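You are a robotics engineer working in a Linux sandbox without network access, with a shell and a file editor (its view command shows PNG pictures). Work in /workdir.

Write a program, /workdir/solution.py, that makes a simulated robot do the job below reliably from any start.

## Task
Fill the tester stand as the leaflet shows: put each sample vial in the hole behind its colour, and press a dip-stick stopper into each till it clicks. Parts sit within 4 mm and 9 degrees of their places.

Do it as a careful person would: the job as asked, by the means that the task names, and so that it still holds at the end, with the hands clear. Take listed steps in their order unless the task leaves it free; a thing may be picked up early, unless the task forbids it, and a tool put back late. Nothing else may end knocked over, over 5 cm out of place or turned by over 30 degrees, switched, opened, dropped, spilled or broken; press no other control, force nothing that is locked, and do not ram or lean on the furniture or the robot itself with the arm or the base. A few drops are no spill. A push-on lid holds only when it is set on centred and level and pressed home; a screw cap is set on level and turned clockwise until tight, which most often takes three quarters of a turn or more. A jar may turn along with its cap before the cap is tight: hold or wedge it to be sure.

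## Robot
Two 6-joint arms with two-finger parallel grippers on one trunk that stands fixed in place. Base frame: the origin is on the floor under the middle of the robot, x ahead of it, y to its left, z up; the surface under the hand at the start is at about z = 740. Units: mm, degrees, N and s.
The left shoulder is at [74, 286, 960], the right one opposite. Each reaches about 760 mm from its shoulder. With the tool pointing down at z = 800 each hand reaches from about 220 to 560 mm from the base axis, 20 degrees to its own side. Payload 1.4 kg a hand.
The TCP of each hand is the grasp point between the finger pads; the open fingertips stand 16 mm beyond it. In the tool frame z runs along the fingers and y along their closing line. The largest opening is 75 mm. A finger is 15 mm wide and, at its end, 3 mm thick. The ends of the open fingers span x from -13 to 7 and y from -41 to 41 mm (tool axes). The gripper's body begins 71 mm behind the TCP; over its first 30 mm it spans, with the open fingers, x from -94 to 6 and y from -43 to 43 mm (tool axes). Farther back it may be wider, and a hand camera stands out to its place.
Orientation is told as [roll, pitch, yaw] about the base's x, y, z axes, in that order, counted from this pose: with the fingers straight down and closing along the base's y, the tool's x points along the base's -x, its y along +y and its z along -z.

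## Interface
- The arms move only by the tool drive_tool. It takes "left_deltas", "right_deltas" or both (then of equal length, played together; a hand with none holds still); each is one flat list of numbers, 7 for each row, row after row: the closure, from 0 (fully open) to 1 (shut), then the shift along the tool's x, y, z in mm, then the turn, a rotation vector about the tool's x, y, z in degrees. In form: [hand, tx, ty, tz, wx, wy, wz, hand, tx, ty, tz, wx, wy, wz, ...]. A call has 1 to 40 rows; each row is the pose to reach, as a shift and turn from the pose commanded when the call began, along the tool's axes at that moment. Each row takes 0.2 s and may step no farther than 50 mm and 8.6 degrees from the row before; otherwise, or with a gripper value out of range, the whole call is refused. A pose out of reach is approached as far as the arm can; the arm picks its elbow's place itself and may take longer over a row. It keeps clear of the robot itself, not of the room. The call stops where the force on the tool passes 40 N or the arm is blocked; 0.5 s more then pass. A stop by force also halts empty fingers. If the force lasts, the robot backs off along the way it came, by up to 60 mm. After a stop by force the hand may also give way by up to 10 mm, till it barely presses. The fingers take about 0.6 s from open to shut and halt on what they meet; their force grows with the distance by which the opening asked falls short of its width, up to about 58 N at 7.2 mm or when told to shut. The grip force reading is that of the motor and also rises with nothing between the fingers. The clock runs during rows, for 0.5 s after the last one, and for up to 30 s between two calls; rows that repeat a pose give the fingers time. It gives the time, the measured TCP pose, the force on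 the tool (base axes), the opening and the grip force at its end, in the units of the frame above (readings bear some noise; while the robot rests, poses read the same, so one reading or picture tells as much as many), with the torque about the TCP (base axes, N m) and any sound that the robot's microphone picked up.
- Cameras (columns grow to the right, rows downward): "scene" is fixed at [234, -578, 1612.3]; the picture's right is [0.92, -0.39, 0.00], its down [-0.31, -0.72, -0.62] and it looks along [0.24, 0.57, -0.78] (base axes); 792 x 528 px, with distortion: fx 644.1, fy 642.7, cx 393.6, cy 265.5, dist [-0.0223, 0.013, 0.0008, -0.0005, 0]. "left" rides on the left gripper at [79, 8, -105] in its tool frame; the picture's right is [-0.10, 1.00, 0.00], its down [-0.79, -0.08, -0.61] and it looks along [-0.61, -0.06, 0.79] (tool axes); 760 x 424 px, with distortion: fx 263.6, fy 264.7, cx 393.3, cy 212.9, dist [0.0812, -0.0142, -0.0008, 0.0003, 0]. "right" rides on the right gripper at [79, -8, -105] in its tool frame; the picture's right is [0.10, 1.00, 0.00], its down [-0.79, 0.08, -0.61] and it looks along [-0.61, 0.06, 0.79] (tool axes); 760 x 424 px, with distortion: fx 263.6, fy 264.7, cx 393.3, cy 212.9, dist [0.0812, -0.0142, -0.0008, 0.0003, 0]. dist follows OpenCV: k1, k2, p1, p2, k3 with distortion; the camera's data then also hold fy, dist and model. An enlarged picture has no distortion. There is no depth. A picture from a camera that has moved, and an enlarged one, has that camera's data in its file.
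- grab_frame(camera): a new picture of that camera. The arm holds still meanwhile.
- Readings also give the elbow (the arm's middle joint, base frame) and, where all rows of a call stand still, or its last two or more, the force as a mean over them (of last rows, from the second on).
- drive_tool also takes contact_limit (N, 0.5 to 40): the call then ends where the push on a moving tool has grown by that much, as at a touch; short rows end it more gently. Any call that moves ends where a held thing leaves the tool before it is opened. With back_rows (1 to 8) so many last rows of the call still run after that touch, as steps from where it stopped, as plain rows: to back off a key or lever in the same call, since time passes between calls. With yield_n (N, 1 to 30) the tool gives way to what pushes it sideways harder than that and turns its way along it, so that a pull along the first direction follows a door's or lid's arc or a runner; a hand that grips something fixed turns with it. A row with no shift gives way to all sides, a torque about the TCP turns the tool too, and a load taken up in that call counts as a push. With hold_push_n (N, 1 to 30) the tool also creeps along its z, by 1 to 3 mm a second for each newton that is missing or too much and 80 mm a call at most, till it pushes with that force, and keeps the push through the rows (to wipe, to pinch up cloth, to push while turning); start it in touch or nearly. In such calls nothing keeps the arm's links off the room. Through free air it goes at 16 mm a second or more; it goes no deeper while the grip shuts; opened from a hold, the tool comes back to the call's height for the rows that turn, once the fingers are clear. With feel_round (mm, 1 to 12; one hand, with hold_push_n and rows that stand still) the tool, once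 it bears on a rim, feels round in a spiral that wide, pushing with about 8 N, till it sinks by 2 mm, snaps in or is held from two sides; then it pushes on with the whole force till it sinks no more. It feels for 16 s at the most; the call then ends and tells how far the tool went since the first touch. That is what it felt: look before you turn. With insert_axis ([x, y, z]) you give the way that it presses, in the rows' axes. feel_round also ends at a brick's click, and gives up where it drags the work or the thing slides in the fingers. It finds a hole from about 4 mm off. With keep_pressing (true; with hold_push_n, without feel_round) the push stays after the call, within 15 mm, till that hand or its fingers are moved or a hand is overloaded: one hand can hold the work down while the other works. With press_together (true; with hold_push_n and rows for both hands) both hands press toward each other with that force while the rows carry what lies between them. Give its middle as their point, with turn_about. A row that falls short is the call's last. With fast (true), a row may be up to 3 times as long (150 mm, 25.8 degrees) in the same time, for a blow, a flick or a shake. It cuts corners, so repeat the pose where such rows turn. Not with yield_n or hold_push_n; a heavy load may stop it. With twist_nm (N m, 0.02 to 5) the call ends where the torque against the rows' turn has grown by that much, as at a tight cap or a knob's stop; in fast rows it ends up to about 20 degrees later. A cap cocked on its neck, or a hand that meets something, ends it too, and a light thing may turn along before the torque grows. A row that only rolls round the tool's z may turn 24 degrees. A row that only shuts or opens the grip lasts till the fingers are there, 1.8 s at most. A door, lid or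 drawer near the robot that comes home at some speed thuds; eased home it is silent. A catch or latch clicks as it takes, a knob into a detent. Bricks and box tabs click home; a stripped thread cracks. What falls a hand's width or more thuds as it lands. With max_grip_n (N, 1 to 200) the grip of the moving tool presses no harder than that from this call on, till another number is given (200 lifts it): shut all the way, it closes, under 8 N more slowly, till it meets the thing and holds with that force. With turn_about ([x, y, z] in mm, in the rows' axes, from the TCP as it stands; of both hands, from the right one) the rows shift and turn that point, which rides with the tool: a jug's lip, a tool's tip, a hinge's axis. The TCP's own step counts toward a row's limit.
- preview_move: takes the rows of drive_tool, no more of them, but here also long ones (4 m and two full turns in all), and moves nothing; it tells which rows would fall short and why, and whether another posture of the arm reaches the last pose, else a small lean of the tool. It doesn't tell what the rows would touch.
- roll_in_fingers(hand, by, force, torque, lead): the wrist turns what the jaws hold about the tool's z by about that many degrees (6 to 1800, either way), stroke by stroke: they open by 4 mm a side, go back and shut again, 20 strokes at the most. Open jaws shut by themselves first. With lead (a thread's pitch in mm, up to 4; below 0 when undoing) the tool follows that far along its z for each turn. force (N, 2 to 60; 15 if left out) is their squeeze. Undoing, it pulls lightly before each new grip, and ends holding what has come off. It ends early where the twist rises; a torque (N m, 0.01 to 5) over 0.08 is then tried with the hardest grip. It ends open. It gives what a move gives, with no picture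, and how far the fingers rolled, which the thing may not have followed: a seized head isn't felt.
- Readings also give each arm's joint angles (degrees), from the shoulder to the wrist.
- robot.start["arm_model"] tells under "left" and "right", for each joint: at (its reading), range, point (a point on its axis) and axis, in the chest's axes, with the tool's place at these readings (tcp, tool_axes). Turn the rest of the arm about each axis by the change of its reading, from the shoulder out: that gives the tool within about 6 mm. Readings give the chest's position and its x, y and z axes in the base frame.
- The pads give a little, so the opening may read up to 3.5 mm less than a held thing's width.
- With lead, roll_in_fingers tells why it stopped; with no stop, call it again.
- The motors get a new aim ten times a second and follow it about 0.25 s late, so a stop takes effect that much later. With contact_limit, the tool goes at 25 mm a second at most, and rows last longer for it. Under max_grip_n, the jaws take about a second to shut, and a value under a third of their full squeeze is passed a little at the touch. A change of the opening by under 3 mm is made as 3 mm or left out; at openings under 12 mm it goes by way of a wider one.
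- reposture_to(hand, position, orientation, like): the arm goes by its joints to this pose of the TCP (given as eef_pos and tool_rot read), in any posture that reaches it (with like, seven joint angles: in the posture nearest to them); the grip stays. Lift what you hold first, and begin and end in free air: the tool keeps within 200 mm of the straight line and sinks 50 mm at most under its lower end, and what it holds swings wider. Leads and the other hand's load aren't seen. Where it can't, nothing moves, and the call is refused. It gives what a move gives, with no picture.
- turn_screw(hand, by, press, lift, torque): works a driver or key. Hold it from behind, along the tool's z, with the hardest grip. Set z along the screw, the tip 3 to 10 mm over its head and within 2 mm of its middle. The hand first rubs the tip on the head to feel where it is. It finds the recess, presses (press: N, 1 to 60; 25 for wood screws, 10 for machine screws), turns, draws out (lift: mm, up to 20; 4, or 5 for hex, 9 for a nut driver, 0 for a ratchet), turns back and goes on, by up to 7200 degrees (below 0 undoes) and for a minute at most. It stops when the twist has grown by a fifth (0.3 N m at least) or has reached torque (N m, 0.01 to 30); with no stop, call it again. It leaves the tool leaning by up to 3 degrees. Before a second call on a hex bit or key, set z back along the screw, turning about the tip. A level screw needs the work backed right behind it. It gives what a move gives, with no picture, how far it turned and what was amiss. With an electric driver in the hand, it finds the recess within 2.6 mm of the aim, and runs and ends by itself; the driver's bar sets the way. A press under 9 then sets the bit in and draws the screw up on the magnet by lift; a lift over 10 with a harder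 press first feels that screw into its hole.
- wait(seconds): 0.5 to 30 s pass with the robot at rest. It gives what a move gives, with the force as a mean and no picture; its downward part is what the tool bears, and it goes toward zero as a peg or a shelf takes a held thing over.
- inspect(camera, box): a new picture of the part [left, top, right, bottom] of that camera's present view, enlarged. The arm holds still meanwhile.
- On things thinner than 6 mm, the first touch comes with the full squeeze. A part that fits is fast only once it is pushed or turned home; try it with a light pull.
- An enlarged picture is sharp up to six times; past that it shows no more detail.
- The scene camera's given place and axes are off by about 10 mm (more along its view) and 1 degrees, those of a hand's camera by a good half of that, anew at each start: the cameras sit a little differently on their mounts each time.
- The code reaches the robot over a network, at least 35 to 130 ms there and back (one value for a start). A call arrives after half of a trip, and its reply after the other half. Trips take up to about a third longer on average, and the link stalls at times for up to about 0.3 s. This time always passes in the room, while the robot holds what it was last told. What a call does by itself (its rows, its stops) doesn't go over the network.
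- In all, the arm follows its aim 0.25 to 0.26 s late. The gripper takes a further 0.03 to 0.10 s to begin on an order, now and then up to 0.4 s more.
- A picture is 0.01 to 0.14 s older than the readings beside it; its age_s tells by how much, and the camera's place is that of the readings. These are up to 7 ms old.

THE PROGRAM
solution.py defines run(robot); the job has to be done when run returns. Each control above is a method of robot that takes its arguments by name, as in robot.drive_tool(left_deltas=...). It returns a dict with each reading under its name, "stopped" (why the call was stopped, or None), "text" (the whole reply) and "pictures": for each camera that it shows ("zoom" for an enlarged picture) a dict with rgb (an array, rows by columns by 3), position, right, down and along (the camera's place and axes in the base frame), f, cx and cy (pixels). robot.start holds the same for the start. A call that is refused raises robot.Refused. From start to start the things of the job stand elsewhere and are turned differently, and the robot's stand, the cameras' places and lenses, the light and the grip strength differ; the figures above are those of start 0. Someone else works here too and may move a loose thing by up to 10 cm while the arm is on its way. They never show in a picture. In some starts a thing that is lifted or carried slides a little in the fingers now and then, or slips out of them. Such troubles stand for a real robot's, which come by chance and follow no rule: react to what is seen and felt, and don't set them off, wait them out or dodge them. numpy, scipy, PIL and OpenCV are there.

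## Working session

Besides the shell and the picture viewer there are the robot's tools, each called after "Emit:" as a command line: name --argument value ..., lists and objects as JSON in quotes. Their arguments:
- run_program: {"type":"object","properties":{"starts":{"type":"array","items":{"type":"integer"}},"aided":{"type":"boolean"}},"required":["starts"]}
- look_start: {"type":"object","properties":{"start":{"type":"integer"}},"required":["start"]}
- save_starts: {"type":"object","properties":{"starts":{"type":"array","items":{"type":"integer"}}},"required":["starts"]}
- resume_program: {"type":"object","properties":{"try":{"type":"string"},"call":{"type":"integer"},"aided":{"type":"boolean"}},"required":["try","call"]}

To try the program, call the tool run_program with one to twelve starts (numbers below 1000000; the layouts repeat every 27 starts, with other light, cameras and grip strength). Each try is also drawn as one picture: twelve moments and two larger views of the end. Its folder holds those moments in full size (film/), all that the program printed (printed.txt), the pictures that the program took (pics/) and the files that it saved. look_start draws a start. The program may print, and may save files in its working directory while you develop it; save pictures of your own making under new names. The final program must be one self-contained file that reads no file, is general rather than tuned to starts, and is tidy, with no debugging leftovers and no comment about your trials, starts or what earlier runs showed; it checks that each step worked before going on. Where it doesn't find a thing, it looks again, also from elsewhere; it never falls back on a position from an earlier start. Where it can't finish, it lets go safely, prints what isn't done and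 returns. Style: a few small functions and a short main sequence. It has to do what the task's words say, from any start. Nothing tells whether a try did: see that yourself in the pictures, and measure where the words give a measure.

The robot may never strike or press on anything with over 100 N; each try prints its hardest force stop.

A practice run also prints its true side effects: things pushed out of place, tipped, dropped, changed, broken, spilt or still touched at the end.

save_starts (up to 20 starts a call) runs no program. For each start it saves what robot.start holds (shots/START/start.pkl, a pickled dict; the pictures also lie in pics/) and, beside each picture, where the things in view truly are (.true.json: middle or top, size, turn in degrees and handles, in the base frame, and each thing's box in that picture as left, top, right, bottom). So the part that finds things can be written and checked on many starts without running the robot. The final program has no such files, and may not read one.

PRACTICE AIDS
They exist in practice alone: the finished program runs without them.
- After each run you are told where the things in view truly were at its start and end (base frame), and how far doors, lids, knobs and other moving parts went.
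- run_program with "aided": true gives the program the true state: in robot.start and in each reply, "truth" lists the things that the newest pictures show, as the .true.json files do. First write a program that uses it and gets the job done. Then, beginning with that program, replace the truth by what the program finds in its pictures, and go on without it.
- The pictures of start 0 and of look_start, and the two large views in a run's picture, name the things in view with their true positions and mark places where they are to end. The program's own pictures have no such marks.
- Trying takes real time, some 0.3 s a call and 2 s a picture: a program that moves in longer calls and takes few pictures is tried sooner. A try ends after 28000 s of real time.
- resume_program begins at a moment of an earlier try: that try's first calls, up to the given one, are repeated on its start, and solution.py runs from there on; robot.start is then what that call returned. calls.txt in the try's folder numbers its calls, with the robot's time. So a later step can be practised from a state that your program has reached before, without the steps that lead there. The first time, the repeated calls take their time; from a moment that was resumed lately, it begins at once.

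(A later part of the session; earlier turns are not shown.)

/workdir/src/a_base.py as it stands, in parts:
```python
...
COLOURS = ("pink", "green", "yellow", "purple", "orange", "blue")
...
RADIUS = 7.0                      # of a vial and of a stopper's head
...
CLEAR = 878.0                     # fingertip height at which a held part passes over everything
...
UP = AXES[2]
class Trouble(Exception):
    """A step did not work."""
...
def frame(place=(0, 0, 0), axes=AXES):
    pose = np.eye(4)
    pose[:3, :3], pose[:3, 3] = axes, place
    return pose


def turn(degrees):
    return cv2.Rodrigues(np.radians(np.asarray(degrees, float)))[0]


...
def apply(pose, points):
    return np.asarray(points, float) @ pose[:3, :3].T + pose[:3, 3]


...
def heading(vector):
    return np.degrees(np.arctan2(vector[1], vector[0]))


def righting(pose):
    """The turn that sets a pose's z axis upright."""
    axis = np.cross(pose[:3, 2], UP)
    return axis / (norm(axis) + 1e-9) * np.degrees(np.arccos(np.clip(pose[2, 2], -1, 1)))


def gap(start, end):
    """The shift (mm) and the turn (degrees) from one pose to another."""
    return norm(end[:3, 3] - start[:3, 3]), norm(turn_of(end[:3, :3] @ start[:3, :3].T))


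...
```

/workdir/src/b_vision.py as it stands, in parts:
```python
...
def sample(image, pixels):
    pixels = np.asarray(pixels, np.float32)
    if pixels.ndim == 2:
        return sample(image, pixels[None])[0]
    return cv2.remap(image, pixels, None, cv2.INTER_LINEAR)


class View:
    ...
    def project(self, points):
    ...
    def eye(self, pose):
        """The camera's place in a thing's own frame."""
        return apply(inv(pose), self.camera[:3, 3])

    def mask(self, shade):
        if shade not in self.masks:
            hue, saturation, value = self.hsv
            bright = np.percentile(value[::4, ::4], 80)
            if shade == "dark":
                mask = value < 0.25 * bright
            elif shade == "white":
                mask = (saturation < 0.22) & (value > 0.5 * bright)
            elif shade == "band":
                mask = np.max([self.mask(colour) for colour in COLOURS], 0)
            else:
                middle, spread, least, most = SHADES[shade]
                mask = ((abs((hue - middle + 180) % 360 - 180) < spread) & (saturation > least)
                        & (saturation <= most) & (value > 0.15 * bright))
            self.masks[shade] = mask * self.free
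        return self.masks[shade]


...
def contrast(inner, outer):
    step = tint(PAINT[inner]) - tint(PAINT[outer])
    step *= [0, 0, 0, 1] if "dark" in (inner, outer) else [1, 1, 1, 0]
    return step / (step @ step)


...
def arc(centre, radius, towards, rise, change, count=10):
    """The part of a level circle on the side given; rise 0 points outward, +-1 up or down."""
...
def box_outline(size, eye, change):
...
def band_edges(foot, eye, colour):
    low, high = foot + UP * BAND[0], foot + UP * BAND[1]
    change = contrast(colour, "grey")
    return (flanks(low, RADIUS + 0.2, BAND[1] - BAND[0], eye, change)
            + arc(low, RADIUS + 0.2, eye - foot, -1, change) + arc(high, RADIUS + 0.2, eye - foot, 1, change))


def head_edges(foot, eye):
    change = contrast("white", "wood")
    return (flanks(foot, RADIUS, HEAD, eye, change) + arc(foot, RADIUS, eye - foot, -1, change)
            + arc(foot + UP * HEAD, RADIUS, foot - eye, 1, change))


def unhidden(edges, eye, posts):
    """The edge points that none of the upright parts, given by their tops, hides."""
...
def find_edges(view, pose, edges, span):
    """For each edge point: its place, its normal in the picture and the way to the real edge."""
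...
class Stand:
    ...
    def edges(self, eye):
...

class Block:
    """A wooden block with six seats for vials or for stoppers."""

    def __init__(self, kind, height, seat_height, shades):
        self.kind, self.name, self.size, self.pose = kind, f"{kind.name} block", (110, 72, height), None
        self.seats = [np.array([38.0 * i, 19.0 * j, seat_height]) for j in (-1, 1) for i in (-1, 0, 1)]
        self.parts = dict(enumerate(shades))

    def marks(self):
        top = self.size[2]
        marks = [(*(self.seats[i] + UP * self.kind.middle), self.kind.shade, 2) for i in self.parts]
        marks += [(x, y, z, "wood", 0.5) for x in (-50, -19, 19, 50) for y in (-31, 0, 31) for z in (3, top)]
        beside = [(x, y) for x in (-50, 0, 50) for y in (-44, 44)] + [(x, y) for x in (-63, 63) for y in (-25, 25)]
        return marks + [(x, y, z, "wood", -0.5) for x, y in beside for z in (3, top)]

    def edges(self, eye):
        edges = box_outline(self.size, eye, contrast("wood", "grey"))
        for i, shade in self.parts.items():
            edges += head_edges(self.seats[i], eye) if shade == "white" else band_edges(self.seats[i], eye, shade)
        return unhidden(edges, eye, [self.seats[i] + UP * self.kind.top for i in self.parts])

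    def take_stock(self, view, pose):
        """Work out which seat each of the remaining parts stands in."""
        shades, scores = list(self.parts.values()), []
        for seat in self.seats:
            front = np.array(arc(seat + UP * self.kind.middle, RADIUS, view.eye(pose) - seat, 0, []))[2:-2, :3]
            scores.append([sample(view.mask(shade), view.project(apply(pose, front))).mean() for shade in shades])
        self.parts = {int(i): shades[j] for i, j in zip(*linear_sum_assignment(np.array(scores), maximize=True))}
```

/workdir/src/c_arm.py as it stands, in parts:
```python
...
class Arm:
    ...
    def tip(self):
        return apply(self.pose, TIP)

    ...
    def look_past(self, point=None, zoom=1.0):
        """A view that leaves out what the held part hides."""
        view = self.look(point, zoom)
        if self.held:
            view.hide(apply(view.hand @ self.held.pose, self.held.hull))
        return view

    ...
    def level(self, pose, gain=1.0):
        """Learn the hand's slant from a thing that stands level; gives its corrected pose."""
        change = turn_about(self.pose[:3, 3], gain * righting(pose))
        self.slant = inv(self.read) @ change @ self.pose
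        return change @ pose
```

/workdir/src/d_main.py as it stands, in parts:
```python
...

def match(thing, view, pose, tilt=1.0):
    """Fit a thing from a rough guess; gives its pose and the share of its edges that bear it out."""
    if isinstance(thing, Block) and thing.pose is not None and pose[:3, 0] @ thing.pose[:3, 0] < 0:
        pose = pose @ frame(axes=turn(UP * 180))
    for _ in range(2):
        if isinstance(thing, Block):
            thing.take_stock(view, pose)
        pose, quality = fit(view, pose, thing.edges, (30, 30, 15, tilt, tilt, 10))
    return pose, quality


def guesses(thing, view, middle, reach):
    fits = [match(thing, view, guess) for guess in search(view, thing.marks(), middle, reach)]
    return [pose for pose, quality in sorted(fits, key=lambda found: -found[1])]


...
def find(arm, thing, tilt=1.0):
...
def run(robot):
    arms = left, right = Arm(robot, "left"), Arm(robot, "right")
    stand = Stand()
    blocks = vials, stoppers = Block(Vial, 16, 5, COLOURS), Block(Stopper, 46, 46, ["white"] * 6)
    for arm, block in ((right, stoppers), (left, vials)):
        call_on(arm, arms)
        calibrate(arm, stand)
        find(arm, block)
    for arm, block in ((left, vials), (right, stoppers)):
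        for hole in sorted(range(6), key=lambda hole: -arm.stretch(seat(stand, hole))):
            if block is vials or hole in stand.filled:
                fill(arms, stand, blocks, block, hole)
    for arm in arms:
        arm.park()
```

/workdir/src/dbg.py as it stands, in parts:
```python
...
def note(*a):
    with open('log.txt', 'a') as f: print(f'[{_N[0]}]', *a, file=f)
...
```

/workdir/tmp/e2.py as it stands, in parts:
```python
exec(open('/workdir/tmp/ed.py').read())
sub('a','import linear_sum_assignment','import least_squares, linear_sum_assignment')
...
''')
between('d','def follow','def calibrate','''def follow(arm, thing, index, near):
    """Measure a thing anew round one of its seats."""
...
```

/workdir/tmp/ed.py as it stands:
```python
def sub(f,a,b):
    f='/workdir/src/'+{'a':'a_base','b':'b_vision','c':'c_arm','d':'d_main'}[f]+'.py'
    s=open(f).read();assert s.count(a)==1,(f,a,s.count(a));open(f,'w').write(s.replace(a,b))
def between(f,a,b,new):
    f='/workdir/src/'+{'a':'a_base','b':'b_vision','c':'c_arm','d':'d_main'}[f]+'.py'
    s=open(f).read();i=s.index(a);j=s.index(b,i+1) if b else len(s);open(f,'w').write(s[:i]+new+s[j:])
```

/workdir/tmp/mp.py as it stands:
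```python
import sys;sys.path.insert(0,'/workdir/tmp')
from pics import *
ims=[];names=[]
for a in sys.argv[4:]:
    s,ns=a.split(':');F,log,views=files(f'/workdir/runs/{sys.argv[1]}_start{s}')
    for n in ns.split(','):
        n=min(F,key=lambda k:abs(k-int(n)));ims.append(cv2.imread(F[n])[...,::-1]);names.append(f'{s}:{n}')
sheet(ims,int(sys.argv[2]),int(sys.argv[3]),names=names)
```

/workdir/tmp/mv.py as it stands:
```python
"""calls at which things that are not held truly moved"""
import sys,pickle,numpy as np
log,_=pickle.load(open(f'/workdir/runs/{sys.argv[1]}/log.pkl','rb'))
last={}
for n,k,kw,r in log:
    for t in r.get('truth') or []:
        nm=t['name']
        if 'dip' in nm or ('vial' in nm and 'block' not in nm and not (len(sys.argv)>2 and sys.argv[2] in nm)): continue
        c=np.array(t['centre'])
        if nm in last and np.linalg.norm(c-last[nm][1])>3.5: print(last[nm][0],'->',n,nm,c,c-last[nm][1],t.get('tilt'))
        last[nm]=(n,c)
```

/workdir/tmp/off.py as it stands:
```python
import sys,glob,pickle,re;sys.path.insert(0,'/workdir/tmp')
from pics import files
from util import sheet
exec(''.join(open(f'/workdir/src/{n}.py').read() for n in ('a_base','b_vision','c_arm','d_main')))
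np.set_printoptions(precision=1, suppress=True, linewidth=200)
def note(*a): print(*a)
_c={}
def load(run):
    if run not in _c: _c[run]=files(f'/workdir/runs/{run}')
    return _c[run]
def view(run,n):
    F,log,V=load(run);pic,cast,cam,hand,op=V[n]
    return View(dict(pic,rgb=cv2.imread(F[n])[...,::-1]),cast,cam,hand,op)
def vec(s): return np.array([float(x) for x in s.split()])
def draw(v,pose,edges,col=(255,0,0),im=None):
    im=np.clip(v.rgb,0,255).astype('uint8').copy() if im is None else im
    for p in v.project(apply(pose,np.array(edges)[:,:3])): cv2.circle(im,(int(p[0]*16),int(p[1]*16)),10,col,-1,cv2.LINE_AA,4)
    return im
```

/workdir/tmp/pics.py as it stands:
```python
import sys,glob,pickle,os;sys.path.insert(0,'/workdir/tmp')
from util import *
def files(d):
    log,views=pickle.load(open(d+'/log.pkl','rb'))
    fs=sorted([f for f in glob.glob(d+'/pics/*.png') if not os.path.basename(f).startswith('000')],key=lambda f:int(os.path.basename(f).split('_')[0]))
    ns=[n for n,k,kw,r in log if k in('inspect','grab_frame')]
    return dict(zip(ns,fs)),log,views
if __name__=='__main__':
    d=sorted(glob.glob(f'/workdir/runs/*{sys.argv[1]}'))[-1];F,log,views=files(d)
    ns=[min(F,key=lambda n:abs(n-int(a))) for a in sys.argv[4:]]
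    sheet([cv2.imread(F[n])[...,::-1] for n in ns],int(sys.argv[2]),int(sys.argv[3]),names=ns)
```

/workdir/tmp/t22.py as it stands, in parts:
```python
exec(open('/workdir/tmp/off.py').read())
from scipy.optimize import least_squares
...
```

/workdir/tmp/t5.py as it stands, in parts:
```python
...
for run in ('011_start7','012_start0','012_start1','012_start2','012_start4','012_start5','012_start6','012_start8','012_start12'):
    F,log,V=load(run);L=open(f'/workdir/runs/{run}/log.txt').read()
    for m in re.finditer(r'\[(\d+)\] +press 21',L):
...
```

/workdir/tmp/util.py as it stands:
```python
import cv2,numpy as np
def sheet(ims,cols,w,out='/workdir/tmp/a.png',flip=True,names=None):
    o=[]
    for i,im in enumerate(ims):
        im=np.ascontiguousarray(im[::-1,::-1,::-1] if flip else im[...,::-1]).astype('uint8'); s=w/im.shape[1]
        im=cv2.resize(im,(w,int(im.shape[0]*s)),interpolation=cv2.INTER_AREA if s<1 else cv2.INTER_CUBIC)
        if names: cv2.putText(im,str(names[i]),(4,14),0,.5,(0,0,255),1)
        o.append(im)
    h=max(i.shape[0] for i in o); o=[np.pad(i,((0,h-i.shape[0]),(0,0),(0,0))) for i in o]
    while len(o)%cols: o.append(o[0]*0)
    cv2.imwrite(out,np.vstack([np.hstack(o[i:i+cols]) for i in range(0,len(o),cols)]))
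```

```bash
cd /workdir && python3 tmp/mv.py 019_start37 | head -20; grep -E "^\[(3[6-9]|4[0-9])\]" runs/019_start37/log.txt | cut -c1-150; python3 - <<'E'
import pickle
L,V=pickle.load(open('/workdir/runs/019_start20/log.pkl','rb'))
last=None
for n,k,kw,r in L:
    for t in r.get('truth') or []:
        if 'dip' in t['name'] and t['centre'][1]<-245:
            c=(t['centre'],t['tilt'],t['yaw'])
            if c!=last: print(n,c)
            last=c
E
grep -E "TAKE right" runs/019_start20/log.txt | head -3;  awk -F'[][]' '$2>=385 && $2<=404' runs/019_start20001/log.txt | cut -c1-150
```

```text
38 -> 39 marble tester stand [594.  69. 753.] [25. 49.  0.] 0
56 -> 57 marble tester stand [565.  85. 753.] [-29.  16.   0.] 0
291 -> 292 marble tester stand [540.  69. 753.] [-25. -16.   0.] 0
[36]   find left vial block 0.92 [426.6 228.7 729.9] [-1.8  1.2  1.4] [-3.7 -2.2  0. ] -118.6
[36] TOW left 3 [-0.9 -0.5  0. ] 35
[38]   fit left tester stand 0.81 [569.8  20.9 736.9] [-10.4  -9.3  25.1] [ 0.4 -0.1  0. ] -20.1 tip [535.7  66.7 880.7]
[40]   fit left tester stand 1.0 [596.   69.9 737.5] [26.  47.8  0.9] [ 0.2 -0.   0. ] -23.6 tip [587.7  29.5 794.8]
[45]   find left tester stand 0.98 [595.3  70.8 735.2] [-0.5  0.6  0.3] [-0.1 -0.3  0. ] -23.6
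[45] TROUBLE the tester stand was not where it had been
[45] TOW left 2 [-0.9  0.5  0. ] 40
[47]   fit left tester stand 0.97 [596.2  72.8 735.3] [-0.2  2.4 -1.2] [ 0.2 -0.2  0. ] -23.2 tip [516.8 113.9 877.3]
[49]   fit left tester stand 0.92 [597.3  72.3 737.7] [ 0.6 -1.   2.2] [ 0.1  0.3 -0. ] -23.4 tip [582.8  89.4 795. ]
[49]     miss 36 [-0.8  0.1  1.4] [-0.1 -0.3 -1.6]
1 ([534.0, -256.0, 772.0], 11, 33.0)
216 ([561.0, -326.0, 747.0], 90, -53.0)
[199] TAKE right white 0 0 38 {0: 'white', 1: 'white', 2: 'white', 3: 'white', 4: 'white', 5: 'white'}
[253] TAKE right white 1 1 35 {1: 'white', 2: 'white', 3: 'white', 4: 'white', 5: 'white'}
[295] TAKE right white 2 2 29 {2: 'white', 3: 'white', 4: 'white', 5: 'white'}
[386] TAKE right white 2 5 25 {2: 'white'}
[388]   fit right stopper block 0.96 [ 530.  -129.9  735.8] [-0.6  1.8 -0.6] [ 0.7 -0.1  0. ] 56.9 tip [ 499.  -134.4  870. ]
[390]   fit right stopper block 0.69 [ 542.  -130.6  728.5] [11.8 -2.4 -7.4] [ 0.1 -0.1  0. ] 57.0 tip [ 568.3 -108.4  819.6]
[390]     miss 36 [-7.5  4.3  7.6] [-0.3 -0.6 -2. ]
[392]   fit right stopper block 0.68 [ 540.4 -133.1  731.6] [-1.8 -2.6  3.1] [ 0.1 -0.1  0. ] 56.7 tip [ 575.  -109.2  795.5]
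[392]     miss 20 [ 0.8  3.1 -3.5] [ 0.3 -0.6 -1.6]
[394]   fit right stopper block 0.68 [ 538.6 -133.4  732.9] [-1.9 -0.5  1.4] [ 0.1  0.  -0. ] 56.7 tip [ 575.7 -111.9  789. ]
[394]     miss 8 [2.4 0.  0.6] [ 0.2 -0.6 -1.8]
[396]   fit right stopper block 0.64 [ 539.5 -132.8  732.3] [ 0.9  0.5 -0.6] [ 0.  -0.1  0. ] 56.6 tip [ 574.5 -112.5  783.8]
[396]     miss 0 [ 0.  -0.3  4.1] [-0.2 -0.5 -2.5]
[398]   fit right stopper block 0.64 [ 539.8 -132.4  732.8] [0.3 0.4 0.6] [-0.   0.1  0. ] 56.6 tip [ 575.9 -112.1  784.4]
[398]     miss 0 [ 1.  -0.7  4. ] [-0.6 -0.3 -3.5]
[400]   fit right stopper block 0.65 [ 538.8 -131.4  732.5] [-1.   0.9 -0.4] [ 0.  -0.1  0. ] 56.8 tip [ 575.2 -110.9  783.8]
[400]     miss 0 [ 1.4 -0.7  3.9] [-0.6 -0.4 -4. ]
[402]   fit right stopper block 0.65 [ 539.  -132.4  731.9] [ 0.1 -1.  -0.5] [ 0.  -0.1  0. ] 56.6 tip [ 575.3 -112.   783.2]
[402]     miss 0 [ 1.2 -0.6  3.9] [-1.   0.1 -4.5]
[404]   fit right stopper block 0.63 [ 539.5 -131.1  732. ] [0.4 1.3 0.2] [-0.  0.  0.] 56.7 tip [ 575.4 -110.8  783.6]
[404]     miss 0 [ 0.8 -0.7  4.1] [-1.4 -0.  -5.2]
[404] TROUBLE the hand did not get to its place over the stopper block
[404] TAKE right white 2 5 25 {2: 'white'}
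```

```bash
cd /workdir && cat > tmp/t23.py <<'E'
exec(open('/workdir/tmp/off.py').read())
b=Block(Stopper,46,46,['white']*6);b.parts={2:'white'}
ims=[]
for n,p,y in ((390,(542,-130.6,728.5),57),(402,(539,-132.4,731.9),56.6)):
    v=view('019_start20001',n);P=frame(p,turn(UP*y))
    im=draw(v,P,b.edges(v.eye(P)))
    P0=frame((530.2,-128.2,735.9),turn(UP*57))
    im=draw(v,P0,b.edges(v.eye(P0)),(0,0,255),im)
    ims.append(im)
sheet(ims,2,760)
E
python3 tmp/t23.py;  awk -F'[][]' '$2>=405 && $2<=414' runs/019_start20001/log.txt | grep fit| cut -c1-150
```

```text
[408]   fit right stopper block 0.96 [ 530.7 -127.5  736. ] [-8.8  3.7  4. ] [-0.2  0.2  0. ] 56.9 tip [ 507.9 -135.   869.2]
[410]   fit right stopper block 0.95 [ 532.7 -132.5  736.5] [ 2.5 -4.5  0.6] [ 0.2 -0.1  0. ] 56.9 tip [ 564.2 -107.4  817.3]
[412]   fit right stopper block 0.94 [ 533.6 -134.2  736.3] [ 0.7 -2.1 -0.1] [-0. -0.  0.] 56.7 tip [ 565.7 -109.9  804.7]
[414]   fit right stopper block 0.92 [ 533.2 -134.5  736.3] [-0.5 -0.3  0. ] [ 0.1 -0.   0. ] 56.6 tip [ 567.  -112.6  803.4]
```

View /workdir/tmp/a.png

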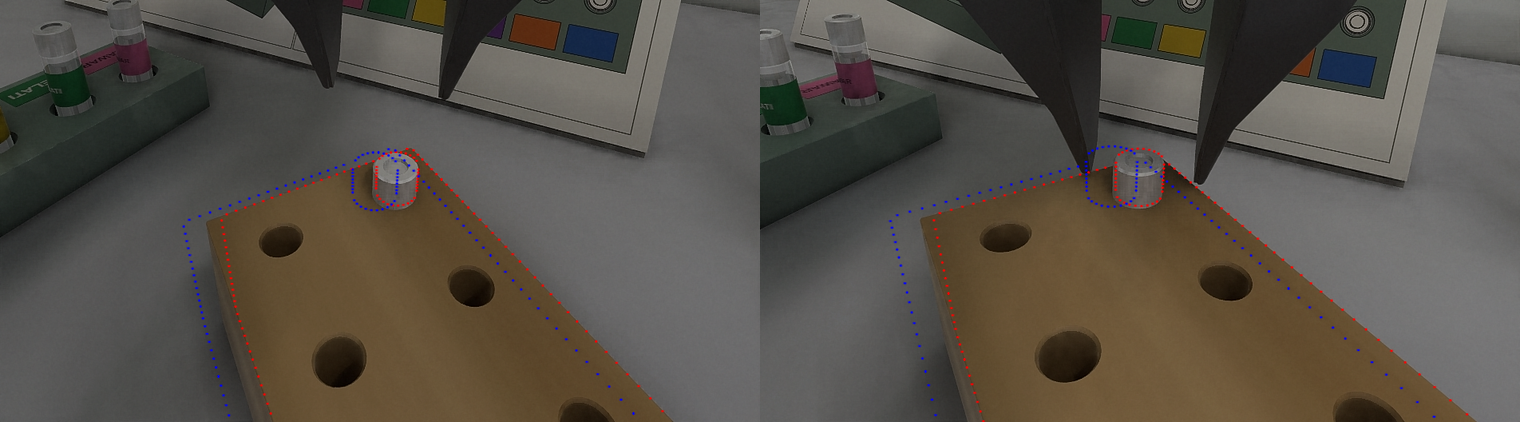

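```bash
cd /workdir && grep -E "find" runs/019_start20/log.txt | awk -F'[][]' '$2>=440 && $2<=470' | cut -c1-80; grep -nE "^\[(20[0-9]|21[0-9])\]" runs/019_start20/log.txt | cut -c1-110 | grep -v miss; python3 tmp/mp.py 019 2 760 20:443,453,458,463
```

```text
[446]   find right stopper block 0.61 [ 559.9 -169.2  745. ] [-1.1  0.6  1.3] [-
[447]   find right stopper block 0.13 [ 596.  -157.5  738.3] [-18.7  -2.9  13.1]
[448]   find right stopper block 0.09 [331.9 129.8 749. ] [-3.3  1.6 -1.2] [ 0.3
[451]   find right stopper block 0.26 [351.9 169.6 746.5] [-0.2  0.1  0.8] [-0.1
[452]   find right stopper block 0.15 [ 580.7 -132.3  740.3] [-2.1  0.4  1.6] [-
[453]   find right stopper block 0.11 [366.7 257.2 703.5] [0.4 0.5 0.1] [ 0.2 -0
[456]   find right stopper block 0.63 [ 550.6 -184.9  744.3] [-0.   0.9  0.6] [ 
[457]   find right stopper block 0.11 [ 513.4 -136.9  743.8] [-8.  -1.5  7.8] [-
[458]   find right stopper block 0.07 [ 616.  -166.4  736.2] [-1.6  1.1  1.9] [-
[461]   find right stopper block 0.17 [ 593.5 -175.4  742.8] [-2.4  0.7  2.6] [ 
[462]   find right stopper block 0.15 [358.6 167.7 724.5] [0.  0.5 0.5] [-0.1 -1
[463]   find right stopper block 0.04 [ 595.4 -133.4  740.7] [-3.5  0.1  2.5] [ 
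[466]   find right stopper block 0.17 [ 524.6 -166.3  773.8] [-5.7 -0.1  6.6] [-
[467]   find right stopper block 0.11 [ 667.3 -149.9  697.9] [ 4.8  0.5 -3.1] [ 
[468]   find right stopper block 0.12 [ 622.6 -194.8  697.5] [ 24.9   1.1 -23. ]
134:[201]   fit right stopper block 0.76 [ 562.6 -180.2  748.5] [  1.  -17.9   4. ] [ 1.2  0.5 -0. ] -71.9 tip
135:[203]   fit right stopper block 0.74 [ 563.4 -185.9  747.4] [ 2.2 -8.7  0.3] [-0. -0.  0.] -72.2 tip [ 528
137:[205]   fit right stopper block 0.76 [ 563.  -187.5  747.9] [-0.4 -1.5  0.5] [ 0.  0. -0.] -72.3 tip [ 532
139:[207]   fit right stopper block 0.7 [ 562.8 -187.6  747.6] [-0.2 -0.2 -0.3] [-0.   0.1  0. ] -72.3 tip [ 5
141:[209]   fit right stopper block 0.69 [ 562.6 -187.5  747.4] [-0.1  0.1 -0.1] [ 0.1 -0.1  0. ] -72.3 tip [ 
143:[211]   fit right stopper block 0.64 [ 562.8 -187.   747.6] [0.1 0.4 0.2] [-0. -0.  0.] -72.2 tip [ 533.7 
145:[213]   fit right stopper block 0.65 [ 562.3 -186.2  747.5] [-0.5  0.8 -0.1] [-0. -0.  0.] -72.2 tip [ 533
147:[215]   fit right stopper block 0.63 [ 562.4 -185.5  747.7] [0.  0.7 0.2] [-0.  0.  0.] -72.1 tip [ 532.4 
149:[216] grasp [ 6.4 -0.  17.3] [-0.9  0.   1.3]
```

View /workdir/tmp/a.png

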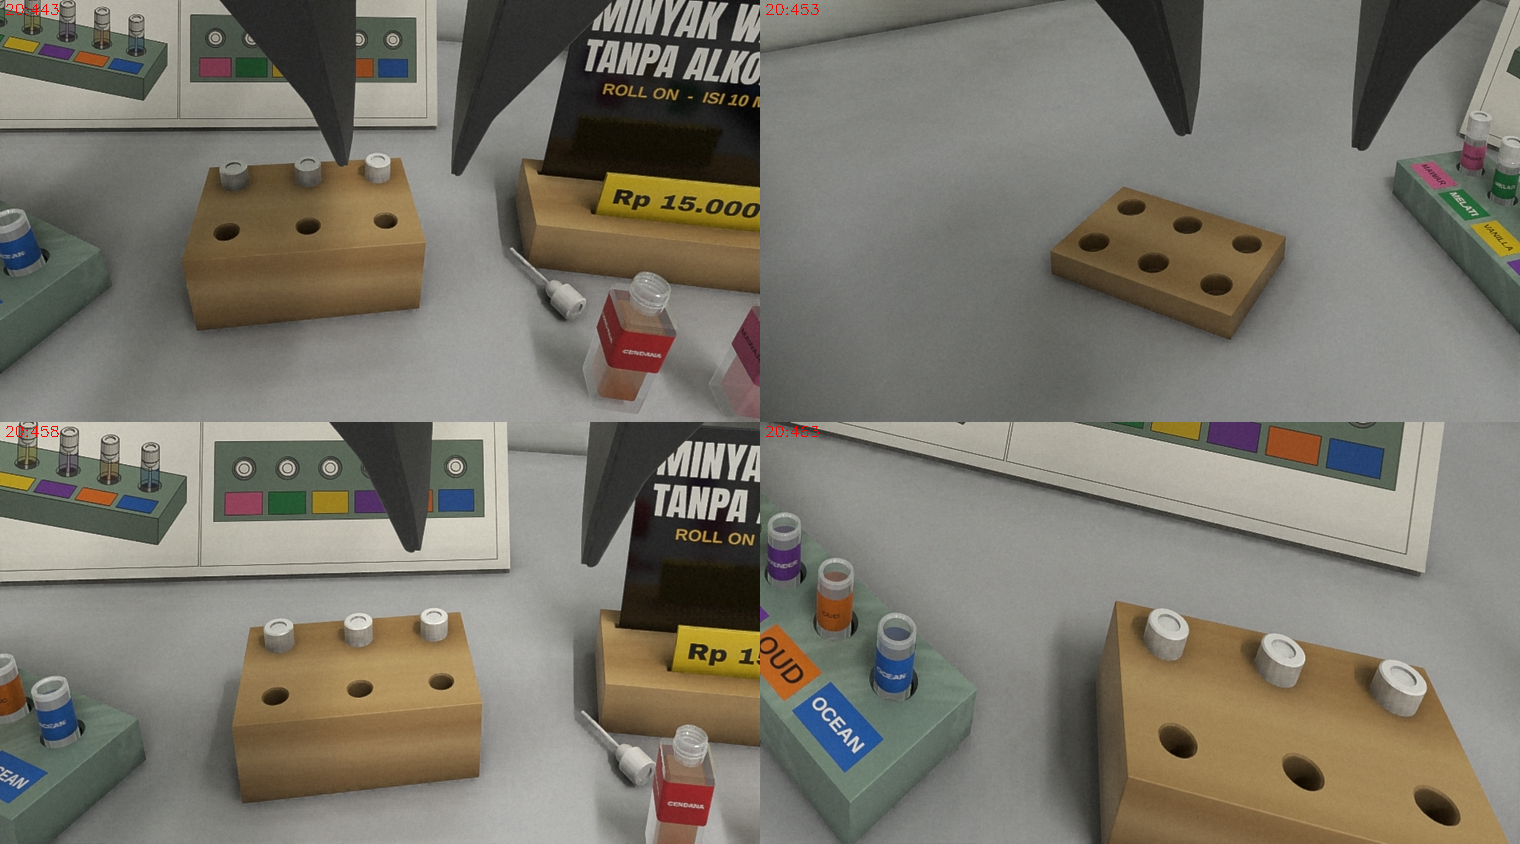

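```bash
cd /workdir && cat > tmp/bl.py <<'E'
exec(open('/workdir/tmp/off.py').read())
def block_views(run):
    out=[];parts=None
    for l in open(f'/workdir/runs/{run}/log.txt'):
        if 'TAKE' in l: parts=eval(l[l.index('{'):])
        m=re.match(r'\[(\d+)\]\s+fit \w+ (\w+) block ([\d.]+) \[([^]]*)\] \[([^]]*)\] \[([^]]*)\] ([-\d.]+)',l)
        if m and parts:
            b=Block(Vial,16,5,COLOURS) if m[2]=='vial' else Block(Stopper,46,46,['white']*6)
            b.parts=dict(parts);P=frame(vec(m[4]),turn(-vec(m[6]))@turn(UP*float(m[7])))
            b.pose=frame(vec(m[4])-vec(m[5]),turn(UP*float(m[7])))
            out.append((int(m[1]),b,P,float(m[3])))
    return out
E
cat > tmp/t24.py <<'E'
exec(open('/workdir/tmp/bl.py').read())
R={'vial':[],'stopper':[]}
for run in ('019_start1000','016_start29','016_start300002'):
    for n,b,P,q in block_views(run)[::2]:
        if q<0.85: continue
        v=view(run,n);eye=v.eye(P);r0=7.8 if b.kind is Vial else 5.2
        for i,s in enumerate(b.seats):
            if i in b.parts: continue
            c=np.append(s[:2],b.size[2]-1)
            E=np.array(arc(c,r0,eye-c,0,np.array([0,0,0,-1.]),14))
            pts,nm,off,f=find_edges(v,P,E,6)
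            px=v.project(pts)
            A=np.stack([((v.project(pts+w)-px)*nm).sum(1) for w in (E[:,6:9]@P[:3,:3].T,UP)],1)
            R[b.kind.name]+=list(np.c_[A,off,f,sample(v.free,px)])
for k,r in R.items():
    r=np.array(r);print(k,'found',r[r[:,4]>.5,3].mean());r=r[r[:,3]>0]
    x=least_squares(lambda x:r[:,:2]@x-r[:,2],[0,0],loss='cauchy',f_scale=.5)
    print(len(r),np.round(x.x,2).tolist(),np.percentile(abs(x.fun),[50,90]))
E
python3 tmp/t24.py
```

```text
vial found 0.974964234620887
1363 [0.58, 1.15] [0.3 0.9]
stopper found 1.0
1134 [0.9, 1.14] [0.5 1.2]
```

```bash
cd /workdir && cat > tmp/e3.py <<'E'
exec(open('/workdir/tmp/ed.py').read())
between('b','class Block:',None,'''class Block:
    """A wooden block with six holes for vials or for stoppers."""

    def __init__(self, kind, height, seat_height, bore, shades):
        self.kind, self.name, self.size, self.pose = kind, f"{kind.name} block", (110, 72, height), None
        self.seats = [np.array([38.0 * i, 19.0 * j, seat_height]) for j in (-1, 1) for i in (-1, 0, 1)]
        self.holes = [np.append(seat[:2], height) for seat in self.seats]
        self.bore, self.shades, self.parts = bore, list(shades), dict(enumerate(shades))

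    def marks(self):
        top = self.size[2]
        marks = [(*(self.seats[i] + UP * self.kind.middle), self.kind.shade, 2) for i in self.parts]
        marks += [(x, y, z, "wood", 0.5) for x in (-50, -19, 19, 50) for y in (-31, 0, 31) for z in (3, top)]
        beside = [(x, y) for x in (-50, 0, 50) for y in (-44, 44)] + [(x, y) for x in (-63, 63) for y in (-25, 25)]
        return marks + [(x, y, z, "wood", -0.5) for x, y in beside for z in (3, top)]

    def edges(self, eye):
        def against_wood(edge):
            spot = eye + (edge[:3] - eye) * (self.size[2] - eye[2]) / (edge[2] - eye[2])
            return all(abs(spot[:2]) < np.array(self.size[:2]) / 2 - 1)

        edges = box_outline(self.size, eye, contrast("wood", "grey"))
        for i, hole in enumerate(self.holes):
            if i not in self.parts:
                edges += arc(hole, self.bore, eye - hole, 0, [0, 0, 0, -1], 14)
        for i, shade in self.parts.items():
            if shade == "white":
                edges += filter(against_wood, head_edges(self.seats[i], eye))
            else:
                edges += band_edges(self.seats[i], eye, shade)
        return unhidden(edges, eye, [self.seats[i] + UP * self.kind.top for i in self.parts])

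    def take_stock(self, view, pose):
        """Work out which of the remaining parts are to be seen, and on which seats."""
        scores = np.zeros((len(self.seats), len(self.shades)))
        for row, seat in zip(scores, self.seats):
            front = np.array(arc(seat + UP * self.kind.middle, RADIUS, view.eye(pose) - seat, 0, []))[2:-2, :3]
            row[:] = [sample(view.mask(shade), view.project(apply(pose, front))).mean() for shade in self.shades]
        pairs = zip(*linear_sum_assignment(scores, maximize=True))
        self.parts = {int(i): self.shades[j] for i, j in pairs if scores[i, j] > 0.3}


''')
sub('b','''mask = (saturation < 0.22) & (value > 0.5 * bright)''','''mask = (saturation < 0.25) & (value > 0.35 * bright)''')
sub('d','Block(Vial, 16, 5, COLOURS), Block(Stopper, 46, 46, ["white"] * 6)','Block(Vial, 16, 5, 8.4, COLOURS), Block(Stopper, 46, 46, 6.1, ["white"] * 6)')
between('d','def follow','def calibrate','''def track(thing, view):
    """Fit a thing that should be about where it was; other guesses are tried till one fits well."""
    def starts():
        yield thing.pose
        for share in (-0.07, 0.07):
            yield frame(share * (view.camera - thing.pose)[:3, 3]) @ fits[0][0]
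        yield guesses(thing, view, thing.pose[:3, 3], 40)[0]

    fits = []
    for start in starts():
        fits.append(match(thing, view, start, 0.5, 2))
        if fits[-1][1] > 0.85:
            return fits[-1]
    return match(thing, view, max(fits, key=lambda found: found[1])[0], 0.5, 2)


def follow(arm, thing, index):
    """Measure a thing anew round one of its seats."""
    view = arm.look_past(apply(thing.pose, [*thing.seats[index][:2] * 0.7, thing.size[2]]), 1.8)
    pose, quality = track(thing, view)
    note('  fit', arm.side, thing.name, round(quality, 2), pose[:3, 3], (pose - thing.pose)[:3, 3], righting(pose), round(heading(pose[:3, 0]), 1), 'tip', arm.tip)
    shift, twist = gap(pose, thing.pose)
    if quality < 0.62 or twist > 15 or (shift > 20 and arm.tip[2] < CLEAR - 14):
        find(arm, thing)
        raise Trouble(f"the {thing.name} was not where it had been")
    thing.pose = arm.level(pose)


''')
sub('d','def match(thing, view, pose, tilt=1.0):','def match(thing, view, pose, tilt=1.0, twist=10.0):')
sub('d','(30, 30, 15, tilt, tilt, 10)','(30, 30, 15, tilt, tilt, twist)')
E
python3 tmp/e3.py; sed -i "s/Block(Vial,16,5,COLOURS)/Block(Vial,16,5,8.4,COLOURS)/; s/Block(Stopper,46,46,\['white'\]\*6)/Block(Stopper,46,46,6.1,['white']*6)/; s/b.parts=dict(parts);/b.parts=dict(parts);b.shades=list(parts.values());/" tmp/bl.py
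cat > tmp/t25.py <<'E'
exec(open('/workdir/tmp/bl.py').read())
from multiprocessing import Pool
def go(run):
    out=[];Q=[];D=[]
    for n,b,P,q in block_views(run):
        if run=='019_start20' and n>440: break
        parts=dict(b.parts);v=view(run,n);P2,q2=track(b,v)
        d=max(norm(apply(P2,s)-apply(P,s)) for s in b.seats);Q.append((q,q2));D.append(d)
        if run=='019_start20' and b.kind is Stopper: del parts[2]
        if d>2.5 or q2<0.8 or parts!=b.parts: out.append(f'   {n} {b.kind.name} q {q} {q2:.2f} d {d:.1f} {"" if parts==b.parts else (parts,b.parts)}')
    return f'{run} {np.mean(Q,0).round(2).tolist()} {np.min(Q,0).round(2).tolist()} {np.median(D):.2f}\n'+'\n'.join(out[:9])
cv2.setNumThreads(1)
with Pool(4) as p:
    for r in p.map(go,['019_start20001','019_start20','019_start37','019_start1000','016_start29','016_start300002','015_start6','015_start13']): print(r)
E
nproc; time python3 tmp/t25.py
```

```text
2
019_start20001 [0.89, 0.97] [0.63, 0.9] 0.13
   198 stopper q 0.8 0.90 d 0.1 ({0: 'white', 1: 'white', 2: 'white', 3: 'white', 4: 'white', 5: 'white'}, {0: 'white', 2: 'white', 3: 'white', 4: 'white', 5: 'white'})
   239 stopper q 0.82 0.90 d 0.1 ({0: 'white', 1: 'white', 2: 'white', 3: 'white', 4: 'white'}, {0: 'white', 1: 'white', 2: 'white', 3: 'white', 5: 'white'})
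   241 stopper q 0.77 0.97 d 0.1 ({0: 'white', 1: 'white', 2: 'white', 3: 'white', 4: 'white'}, {0: 'white', 1: 'white', 2: 'white', 3: 'white'})
   273 stopper q 0.91 0.96 d 0.1 ({0: 'white', 1: 'white', 2: 'white', 4: 'white'}, {0: 'white', 2: 'white', 4: 'white'})
   275 stopper q 0.91 0.94 d 0.1 ({0: 'white', 1: 'white', 2: 'white', 4: 'white'}, {0: 'white', 4: 'white'})
   277 stopper q 0.91 0.95 d 0.1 ({0: 'white', 1: 'white', 2: 'white', 4: 'white'}, {0: 'white', 4: 'white'})
   279 stopper q 0.9 0.95 d 0.1 ({0: 'white', 1: 'white', 2: 'white', 4: 'white'}, {0: 'white', 4: 'white'})
   360 stopper q 0.97 0.98 d 0.1 ({1: 'white', 2: 'white'}, {1: 'white'})
   362 stopper q 0.96 0.99 d 0.1 ({1: 'white', 2: 'white'}, {1: 'white'})
019_start20 [0.77, 0.95] [0.62, 0.88] 0.10
   67 vial q 0.89 0.91 d 0.2 ({0: 'orange', 1: 'pink', 2: 'yellow', 3: 'green', 5: 'purple'}, {0: 'orange', 1: 'pink', 3: 'green'})
   69 vial q 0.93 0.94 d 0.1 ({0: 'orange', 1: 'pink', 2: 'yellow', 3: 'green', 5: 'purple'}, {0: 'orange', 1: 'pink', 2: 'yellow', 3: 'green'})
   71 vial q 0.94 0.95 d 0.1 ({0: 'orange', 1: 'pink', 2: 'yellow', 3: 'green', 5: 'purple'}, {0: 'orange', 1: 'pink', 2: 'yellow', 3: 'green'})
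   73 vial q 0.95 0.95 d 0.1 ({0: 'orange', 1: 'pink', 2: 'yellow', 3: 'green', 5: 'purple'}, {0: 'orange', 1: 'pink', 2: 'yellow', 3: 'green'})
   92 vial q 0.94 0.92 d 0.2 ({1: 'pink', 2: 'yellow', 3: 'green', 5: 'purple'}, {1: 'pink', 3: 'green', 5: 'purple'})
   98 vial q 0.96 0.94 d 0.2 ({1: 'pink', 2: 'yellow', 3: 'green', 5: 'purple'}, {1: 'pink', 2: 'yellow', 5: 'purple'})
   100 vial q 0.97 0.96 d 0.1 ({1: 'pink', 2: 'yellow', 3: 'green', 5: 'purple'}, {1: 'pink', 2: 'yellow', 5: 'purple'})
   125 vial q 0.96 0.92 d 0.2 ({1: 'pink', 2: 'yellow', 3: 'green'}, {2: 'yellow', 3: 'green'})
   127 vial q 0.94 0.90 d 0.2 ({1: 'pink', 2: 'yellow', 3: 'green'}, {2: 'yellow', 3: 'green'})
019_start37 [0.89, 0.97] [0.7, 0.9] 0.11
   68 vial q 0.96 0.97 d 0.1 ({0: 'purple', 1: 'blue', 2: 'green', 3: 'yellow', 4: 'pink', 5: 'orange'}, {0: 'purple', 1: 'blue', 2: 'green', 3: 'yellow', 4: 'pink'})
   70 vial q 0.95 0.96 d 0.1 ({0: 'purple', 1: 'blue', 2: 'green', 3: 'yellow', 4: 'pink', 5: 'orange'}, {0: 'purple', 1: 'blue', 2: 'green', 3: 'yellow', 4: 'pink'})
   72 vial q 0.96 0.97 d 0.1 ({0: 'purple', 1: 'blue', 2: 'green', 3: 'yellow', 4: 'pink', 5: 'orange'}, {0: 'purple', 1: 'blue', 2: 'green', 3: 'yellow', 4: 'pink'})
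   74 vial q 0.97 0.92 d 0.1 ({0: 'purple', 1: 'blue', 2: 'green', 3: 'yellow', 4: 'pink', 5: 'orange'}, {0: 'purple', 1: 'blue', 2: 'green', 4: 'pink'})
   101 vial q 0.9 0.90 d 0.1 ({0: 'purple', 2: 'green', 3: 'yellow', 4: 'pink', 5: 'orange'}, {0: 'purple', 2: 'green', 3: 'yellow', 4: 'pink'})
   182 vial q 0.98 0.92 d 0.2 ({2: 'green', 4: 'pink'}, {2: 'green'})
   184 vial q 0.97 0.93 d 0.3 ({2: 'green', 4: 'pink'}, {2: 'green'})
   256 stopper q 0.91 0.94 d 0.1 ({0: 'white', 1: 'white', 2: 'white', 3: 'white', 4: 'white', 5: 'white'}, {0: 'white', 1: 'white', 2: 'white', 3: 'white', 5: 'white'})
   258 stopper q 0.91 0.93 d 0.1 ({0: 'white', 1: 'white', 2: 'white', 3: 'white', 4: 'white', 5: 'white'}, {0: 'white', 1: 'white', 2: 'white', 3: 'white', 5: 'white'})
019_start1000 [0.89, 0.96] [0.71, 0.34] 0.10
   28 vial q 0.89 0.34 d 25.4 ({0: 'purple', 1: 'blue', 2: 'green', 3: 'yellow', 4: 'pink', 5: 'orange'}, {0: 'purple'})
   30 vial q 0.92 0.92 d 0.0 ({0: 'purple', 1: 'blue', 2: 'green', 3: 'yellow', 4: 'pink', 5: 'orange'}, {0: 'purple', 1: 'blue', 2: 'green', 4: 'pink', 5: 'orange'})
   32 vial q 0.92 0.94 d 0.1 ({0: 'purple', 1: 'blue', 2: 'green', 3: 'yellow', 4: 'pink', 5: 'orange'}, {0: 'purple', 1: 'blue', 2: 'green', 4: 'pink', 5: 'orange'})
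   34 vial q 0.92 0.95 d 0.2 ({0: 'purple', 1: 'blue', 2: 'green', 3: 'yellow', 4: 'pink', 5: 'orange'}, {0: 'purple', 1: 'blue', 2: 'green', 4: 'pink', 5: 'orange'})
   36 vial q 0.97 0.94 d 0.1 ({0: 'purple', 1: 'blue', 2: 'green', 3: 'yellow', 4: 'pink', 5: 'orange'}, {0: 'purple', 1: 'blue', 2: 'green', 4: 'pink'})
   57 vial q 0.95 0.91 d 0.3 ({0: 'purple', 2: 'green', 3: 'yellow', 4: 'pink', 5: 'orange'}, {2: 'green', 3: 'yellow', 4: 'pink', 5: 'orange'})
   59 vial q 0.95 0.91 d 0.4 ({0: 'purple', 2: 'green', 3: 'yellow', 4: 'pink', 5: 'orange'}, {2: 'green', 3: 'yellow', 4: 'pink', 5: 'orange'})
   88 vial q 0.97 0.94 d 0.1 ({0: 'purple', 2: 'green', 3: 'yellow', 4: 'pink'}, {0: 'purple', 2: 'green', 3: 'yellow'})
   90 vial q 0.97 0.94 d 0.2 ({0: 'purple', 2: 'green', 3: 'yellow', 4: 'pink'}, {0: 'purple', 2: 'green', 3: 'yellow'})
016_start29 [0.93, 0.98] [0.83, 0.92] 0.11
   32 vial q 0.98 0.98 d 0.1 ({0: 'purple', 1: 'blue', 2: 'green', 3: 'yellow', 4: 'pink', 5: 'orange'}, {0: 'purple', 1: 'blue', 2: 'green', 3: 'yellow', 5: 'orange'})
   34 vial q 0.99 0.98 d 0.1 ({0: 'purple', 1: 'blue', 2: 'green', 3: 'yellow', 4: 'pink', 5: 'orange'}, {0: 'purple', 1: 'blue', 2: 'green', 3: 'yellow', 5: 'orange'})
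   36 vial q 0.98 0.96 d 0.1 ({0: 'purple', 1: 'blue', 2: 'green', 3: 'yellow', 4: 'pink', 5: 'orange'}, {0: 'purple', 1: 'blue', 2: 'green', 3: 'yellow'})
   100 vial q 0.98 0.98 d 0.1 ({0: 'purple', 2: 'green', 3: 'yellow', 4: 'pink'}, {0: 'purple', 2: 'green', 4: 'pink'})
   223 stopper q 0.86 0.99 d 0.1 ({0: 'white', 1: 'white', 2: 'white', 3: 'white', 4: 'white', 5: 'white'}, {0: 'white', 1: 'white', 2: 'white', 4: 'white', 5: 'white'})
   225 stopper q 0.83 0.98 d 0.1 ({0: 'white', 1: 'white', 2: 'white', 3: 'white', 4: 'white', 5: 'white'}, {0: 'white', 1: 'white', 2: 'white', 4: 'white', 5: 'white'})
   227 stopper q 0.86 0.96 d 0.1 ({0: 'white', 1: 'white', 2: 'white', 3: 'white', 4: 'white', 5: 'white'}, {0: 'white', 2: 'white', 4: 'white'})
   260 stopper q 0.85 0.92 d 0.1 ({0: 'white', 1: 'white', 3: 'white', 4: 'white', 5: 'white'}, {1: 'white', 3: 'white', 5: 'white'})
   262 stopper q 0.83 0.96 d 0.1 ({0: 'white', 1: 'white', 3: 'white', 4: 'white', 5: 'white'}, {1: 'white', 3: 'white', 5: 'white'})
016_start300002 [0.89, 0.96] [0.77, 0.77] 0.11
   37 vial q 0.95 0.91 d 0.1 ({0: 'orange', 1: 'pink', 2: 'yellow', 3: 'green', 4: 'blue', 5: 'purple'}, {1: 'pink', 2: 'yellow', 3: 'green', 4: 'blue', 5: 'purple'})
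   39 vial q 0.95 0.92 d 0.1 ({0: 'orange', 1: 'pink', 2: 'yellow', 3: 'green', 4: 'blue', 5: 'purple'}, {1: 'pink', 2: 'yellow', 3: 'green', 4: 'blue', 5: 'purple'})
   41 vial q 0.95 0.96 d 0.2 ({0: 'orange', 1: 'pink', 2: 'yellow', 3: 'green', 4: 'blue', 5: 'purple'}, {1: 'pink', 3: 'green', 4: 'blue', 5: 'purple'})
   68 vial q 0.94 0.94 d 0.3 ({0: 'orange', 1: 'pink', 2: 'yellow', 3: 'green', 5: 'purple'}, {0: 'orange', 1: 'pink', 2: 'yellow', 3: 'green'})
   70 vial q 0.96 0.94 d 0.4 ({0: 'orange', 1: 'pink', 2: 'yellow', 3: 'green', 5: 'purple'}, {0: 'orange', 1: 'pink', 2: 'yellow', 3: 'green'})
   103 vial q 0.78 0.77 d 0.1 ({1: 'pink', 2: 'yellow', 3: 'green', 5: 'purple'}, {2: 'yellow', 3: 'green', 5: 'purple'})
   105 vial q 0.78 0.87 d 0.6 ({1: 'pink', 2: 'yellow', 3: 'green', 5: 'purple'}, {2: 'yellow', 3: 'green', 5: 'purple'})
   234 stopper q 0.8 0.93 d 0.1 ({0: 'white', 1: 'white', 2: 'white', 3: 'white', 4: 'white', 5: 'white'}, {0: 'white', 1: 'white', 3: 'white', 4: 'white', 5: 'white'})
   270 stopper q 0.79 0.96 d 0.1 ({0: 'white', 1: 'white', 2: 'white', 3: 'white', 5: 'white'}, {0: 'white', 2: 'white', 3: 'white', 5: 'white'})
015_start6 [0.88, 0.97] [0.7, 0.89] 0.14
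   49 vial q 0.96 0.96 d 0.1 ({0: 'purple', 1: 'blue', 2: 'green', 3: 'yellow', 4: 'pink', 5: 'orange'}, {0: 'purple', 1: 'blue', 2: 'green', 3: 'yellow', 5: 'orange'})
   51 vial q 0.96 0.96 d 0.1 ({0: 'purple', 1: 'blue', 2: 'green', 3: 'yellow', 4: 'pink', 5: 'orange'}, {0: 'purple', 1: 'blue', 2: 'green', 3: 'yellow', 5: 'orange'})
   53 vial q 0.98 0.98 d 0.1 ({0: 'purple', 1: 'blue', 2: 'green', 3: 'yellow', 4: 'pink', 5: 'orange'}, {0: 'purple', 1: 'blue', 2: 'green', 3: 'yellow', 5: 'orange'})
   55 vial q 0.98 0.98 d 0.0 ({0: 'purple', 1: 'blue', 2: 'green', 3: 'yellow', 4: 'pink', 5: 'orange'}, {0: 'purple', 1: 'blue', 2: 'green', 3: 'yellow', 5: 'orange'})
   86 vial q 0.94 0.95 d 0.2 ({0: 'purple', 2: 'green', 3: 'yellow', 4: 'pink', 5: 'orange'}, {0: 'purple', 2: 'green', 3: 'yellow', 4: 'pink'})
   117 vial q 0.93 0.98 d 0.2 ({0: 'purple', 2: 'green', 3: 'yellow', 4: 'pink'}, {0: 'purple', 2: 'green', 4: 'pink'})
   242 stopper q 0.79 0.91 d 0.1 ({0: 'white', 1: 'white', 2: 'white', 3: 'white', 4: 'white', 5: 'white'}, {0: 'white', 2: 'white', 3: 'white', 4: 'white', 5: 'white'})
015_start13 [0.92, 0.97] [0.78, 0.79] 0.10
   27 vial q 0.95 0.95 d 0.2 ({0: 'purple', 1: 'blue', 2: 'green', 3: 'yellow', 4: 'pink', 5: 'orange'}, {0: 'purple', 1: 'blue', 2: 'green', 3: 'yellow', 4: 'pink'})
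   29 vial q 0.95 0.94 d 0.1 ({0: 'purple', 1: 'blue', 2: 'green', 3: 'yellow', 4: 'pink', 5: 'orange'}, {0: 'purple', 1: 'blue', 2: 'green', 3: 'yellow', 4: 'pink'})
   31 vial q 0.96 0.95 d 0.1 ({0: 'purple', 1: 'blue', 2: 'green', 3: 'yellow', 4: 'pink', 5: 'orange'}, {0: 'purple', 1: 'blue', 2: 'green', 3: 'yellow', 4: 'pink'})
   33 vial q 0.98 0.89 d 0.1 ({0: 'purple', 1: 'blue', 2: 'green', 3: 'yellow', 4: 'pink', 5: 'orange'}, {0: 'purple', 1: 'blue', 2: 'green', 4: 'pink'})
   57 vial q 0.94 0.79 d 76.1 ({0: 'purple', 2: 'green', 3: 'yellow', 4: 'pink', 5: 'orange'}, {0: 'pink', 3: 'orange', 4: 'green'})
   59 vial q 0.97 0.97 d 0.1 ({0: 'purple', 2: 'green', 3: 'yellow', 4: 'pink', 5: 'orange'}, {2: 'green', 3: 'yellow', 4: 'pink', 5: 'orange'})
   61 vial q 0.99 0.99 d 0.1 ({0: 'purple', 2: 'green', 3: 'yellow', 4: 'pink', 5: 'orange'}, {2: 'green', 3: 'yellow', 4: 'pink', 5: 'orange'})
   96 vial q 1.0 0.99 d 0.1 ({0: 'purple', 2: 'green', 3: 'yellow', 4: 'pink'}, {0: 'purple', 2: 'green', 3: 'yellow'})
   127 vial q 0.97 0.94 d 0.1 ({2: 'green', 3: 'yellow', 4: 'pink'}, {2: 'green', 3: 'yellow'})
real	0m48.131s
user	1m31.385s
sys	0m0.840s
```

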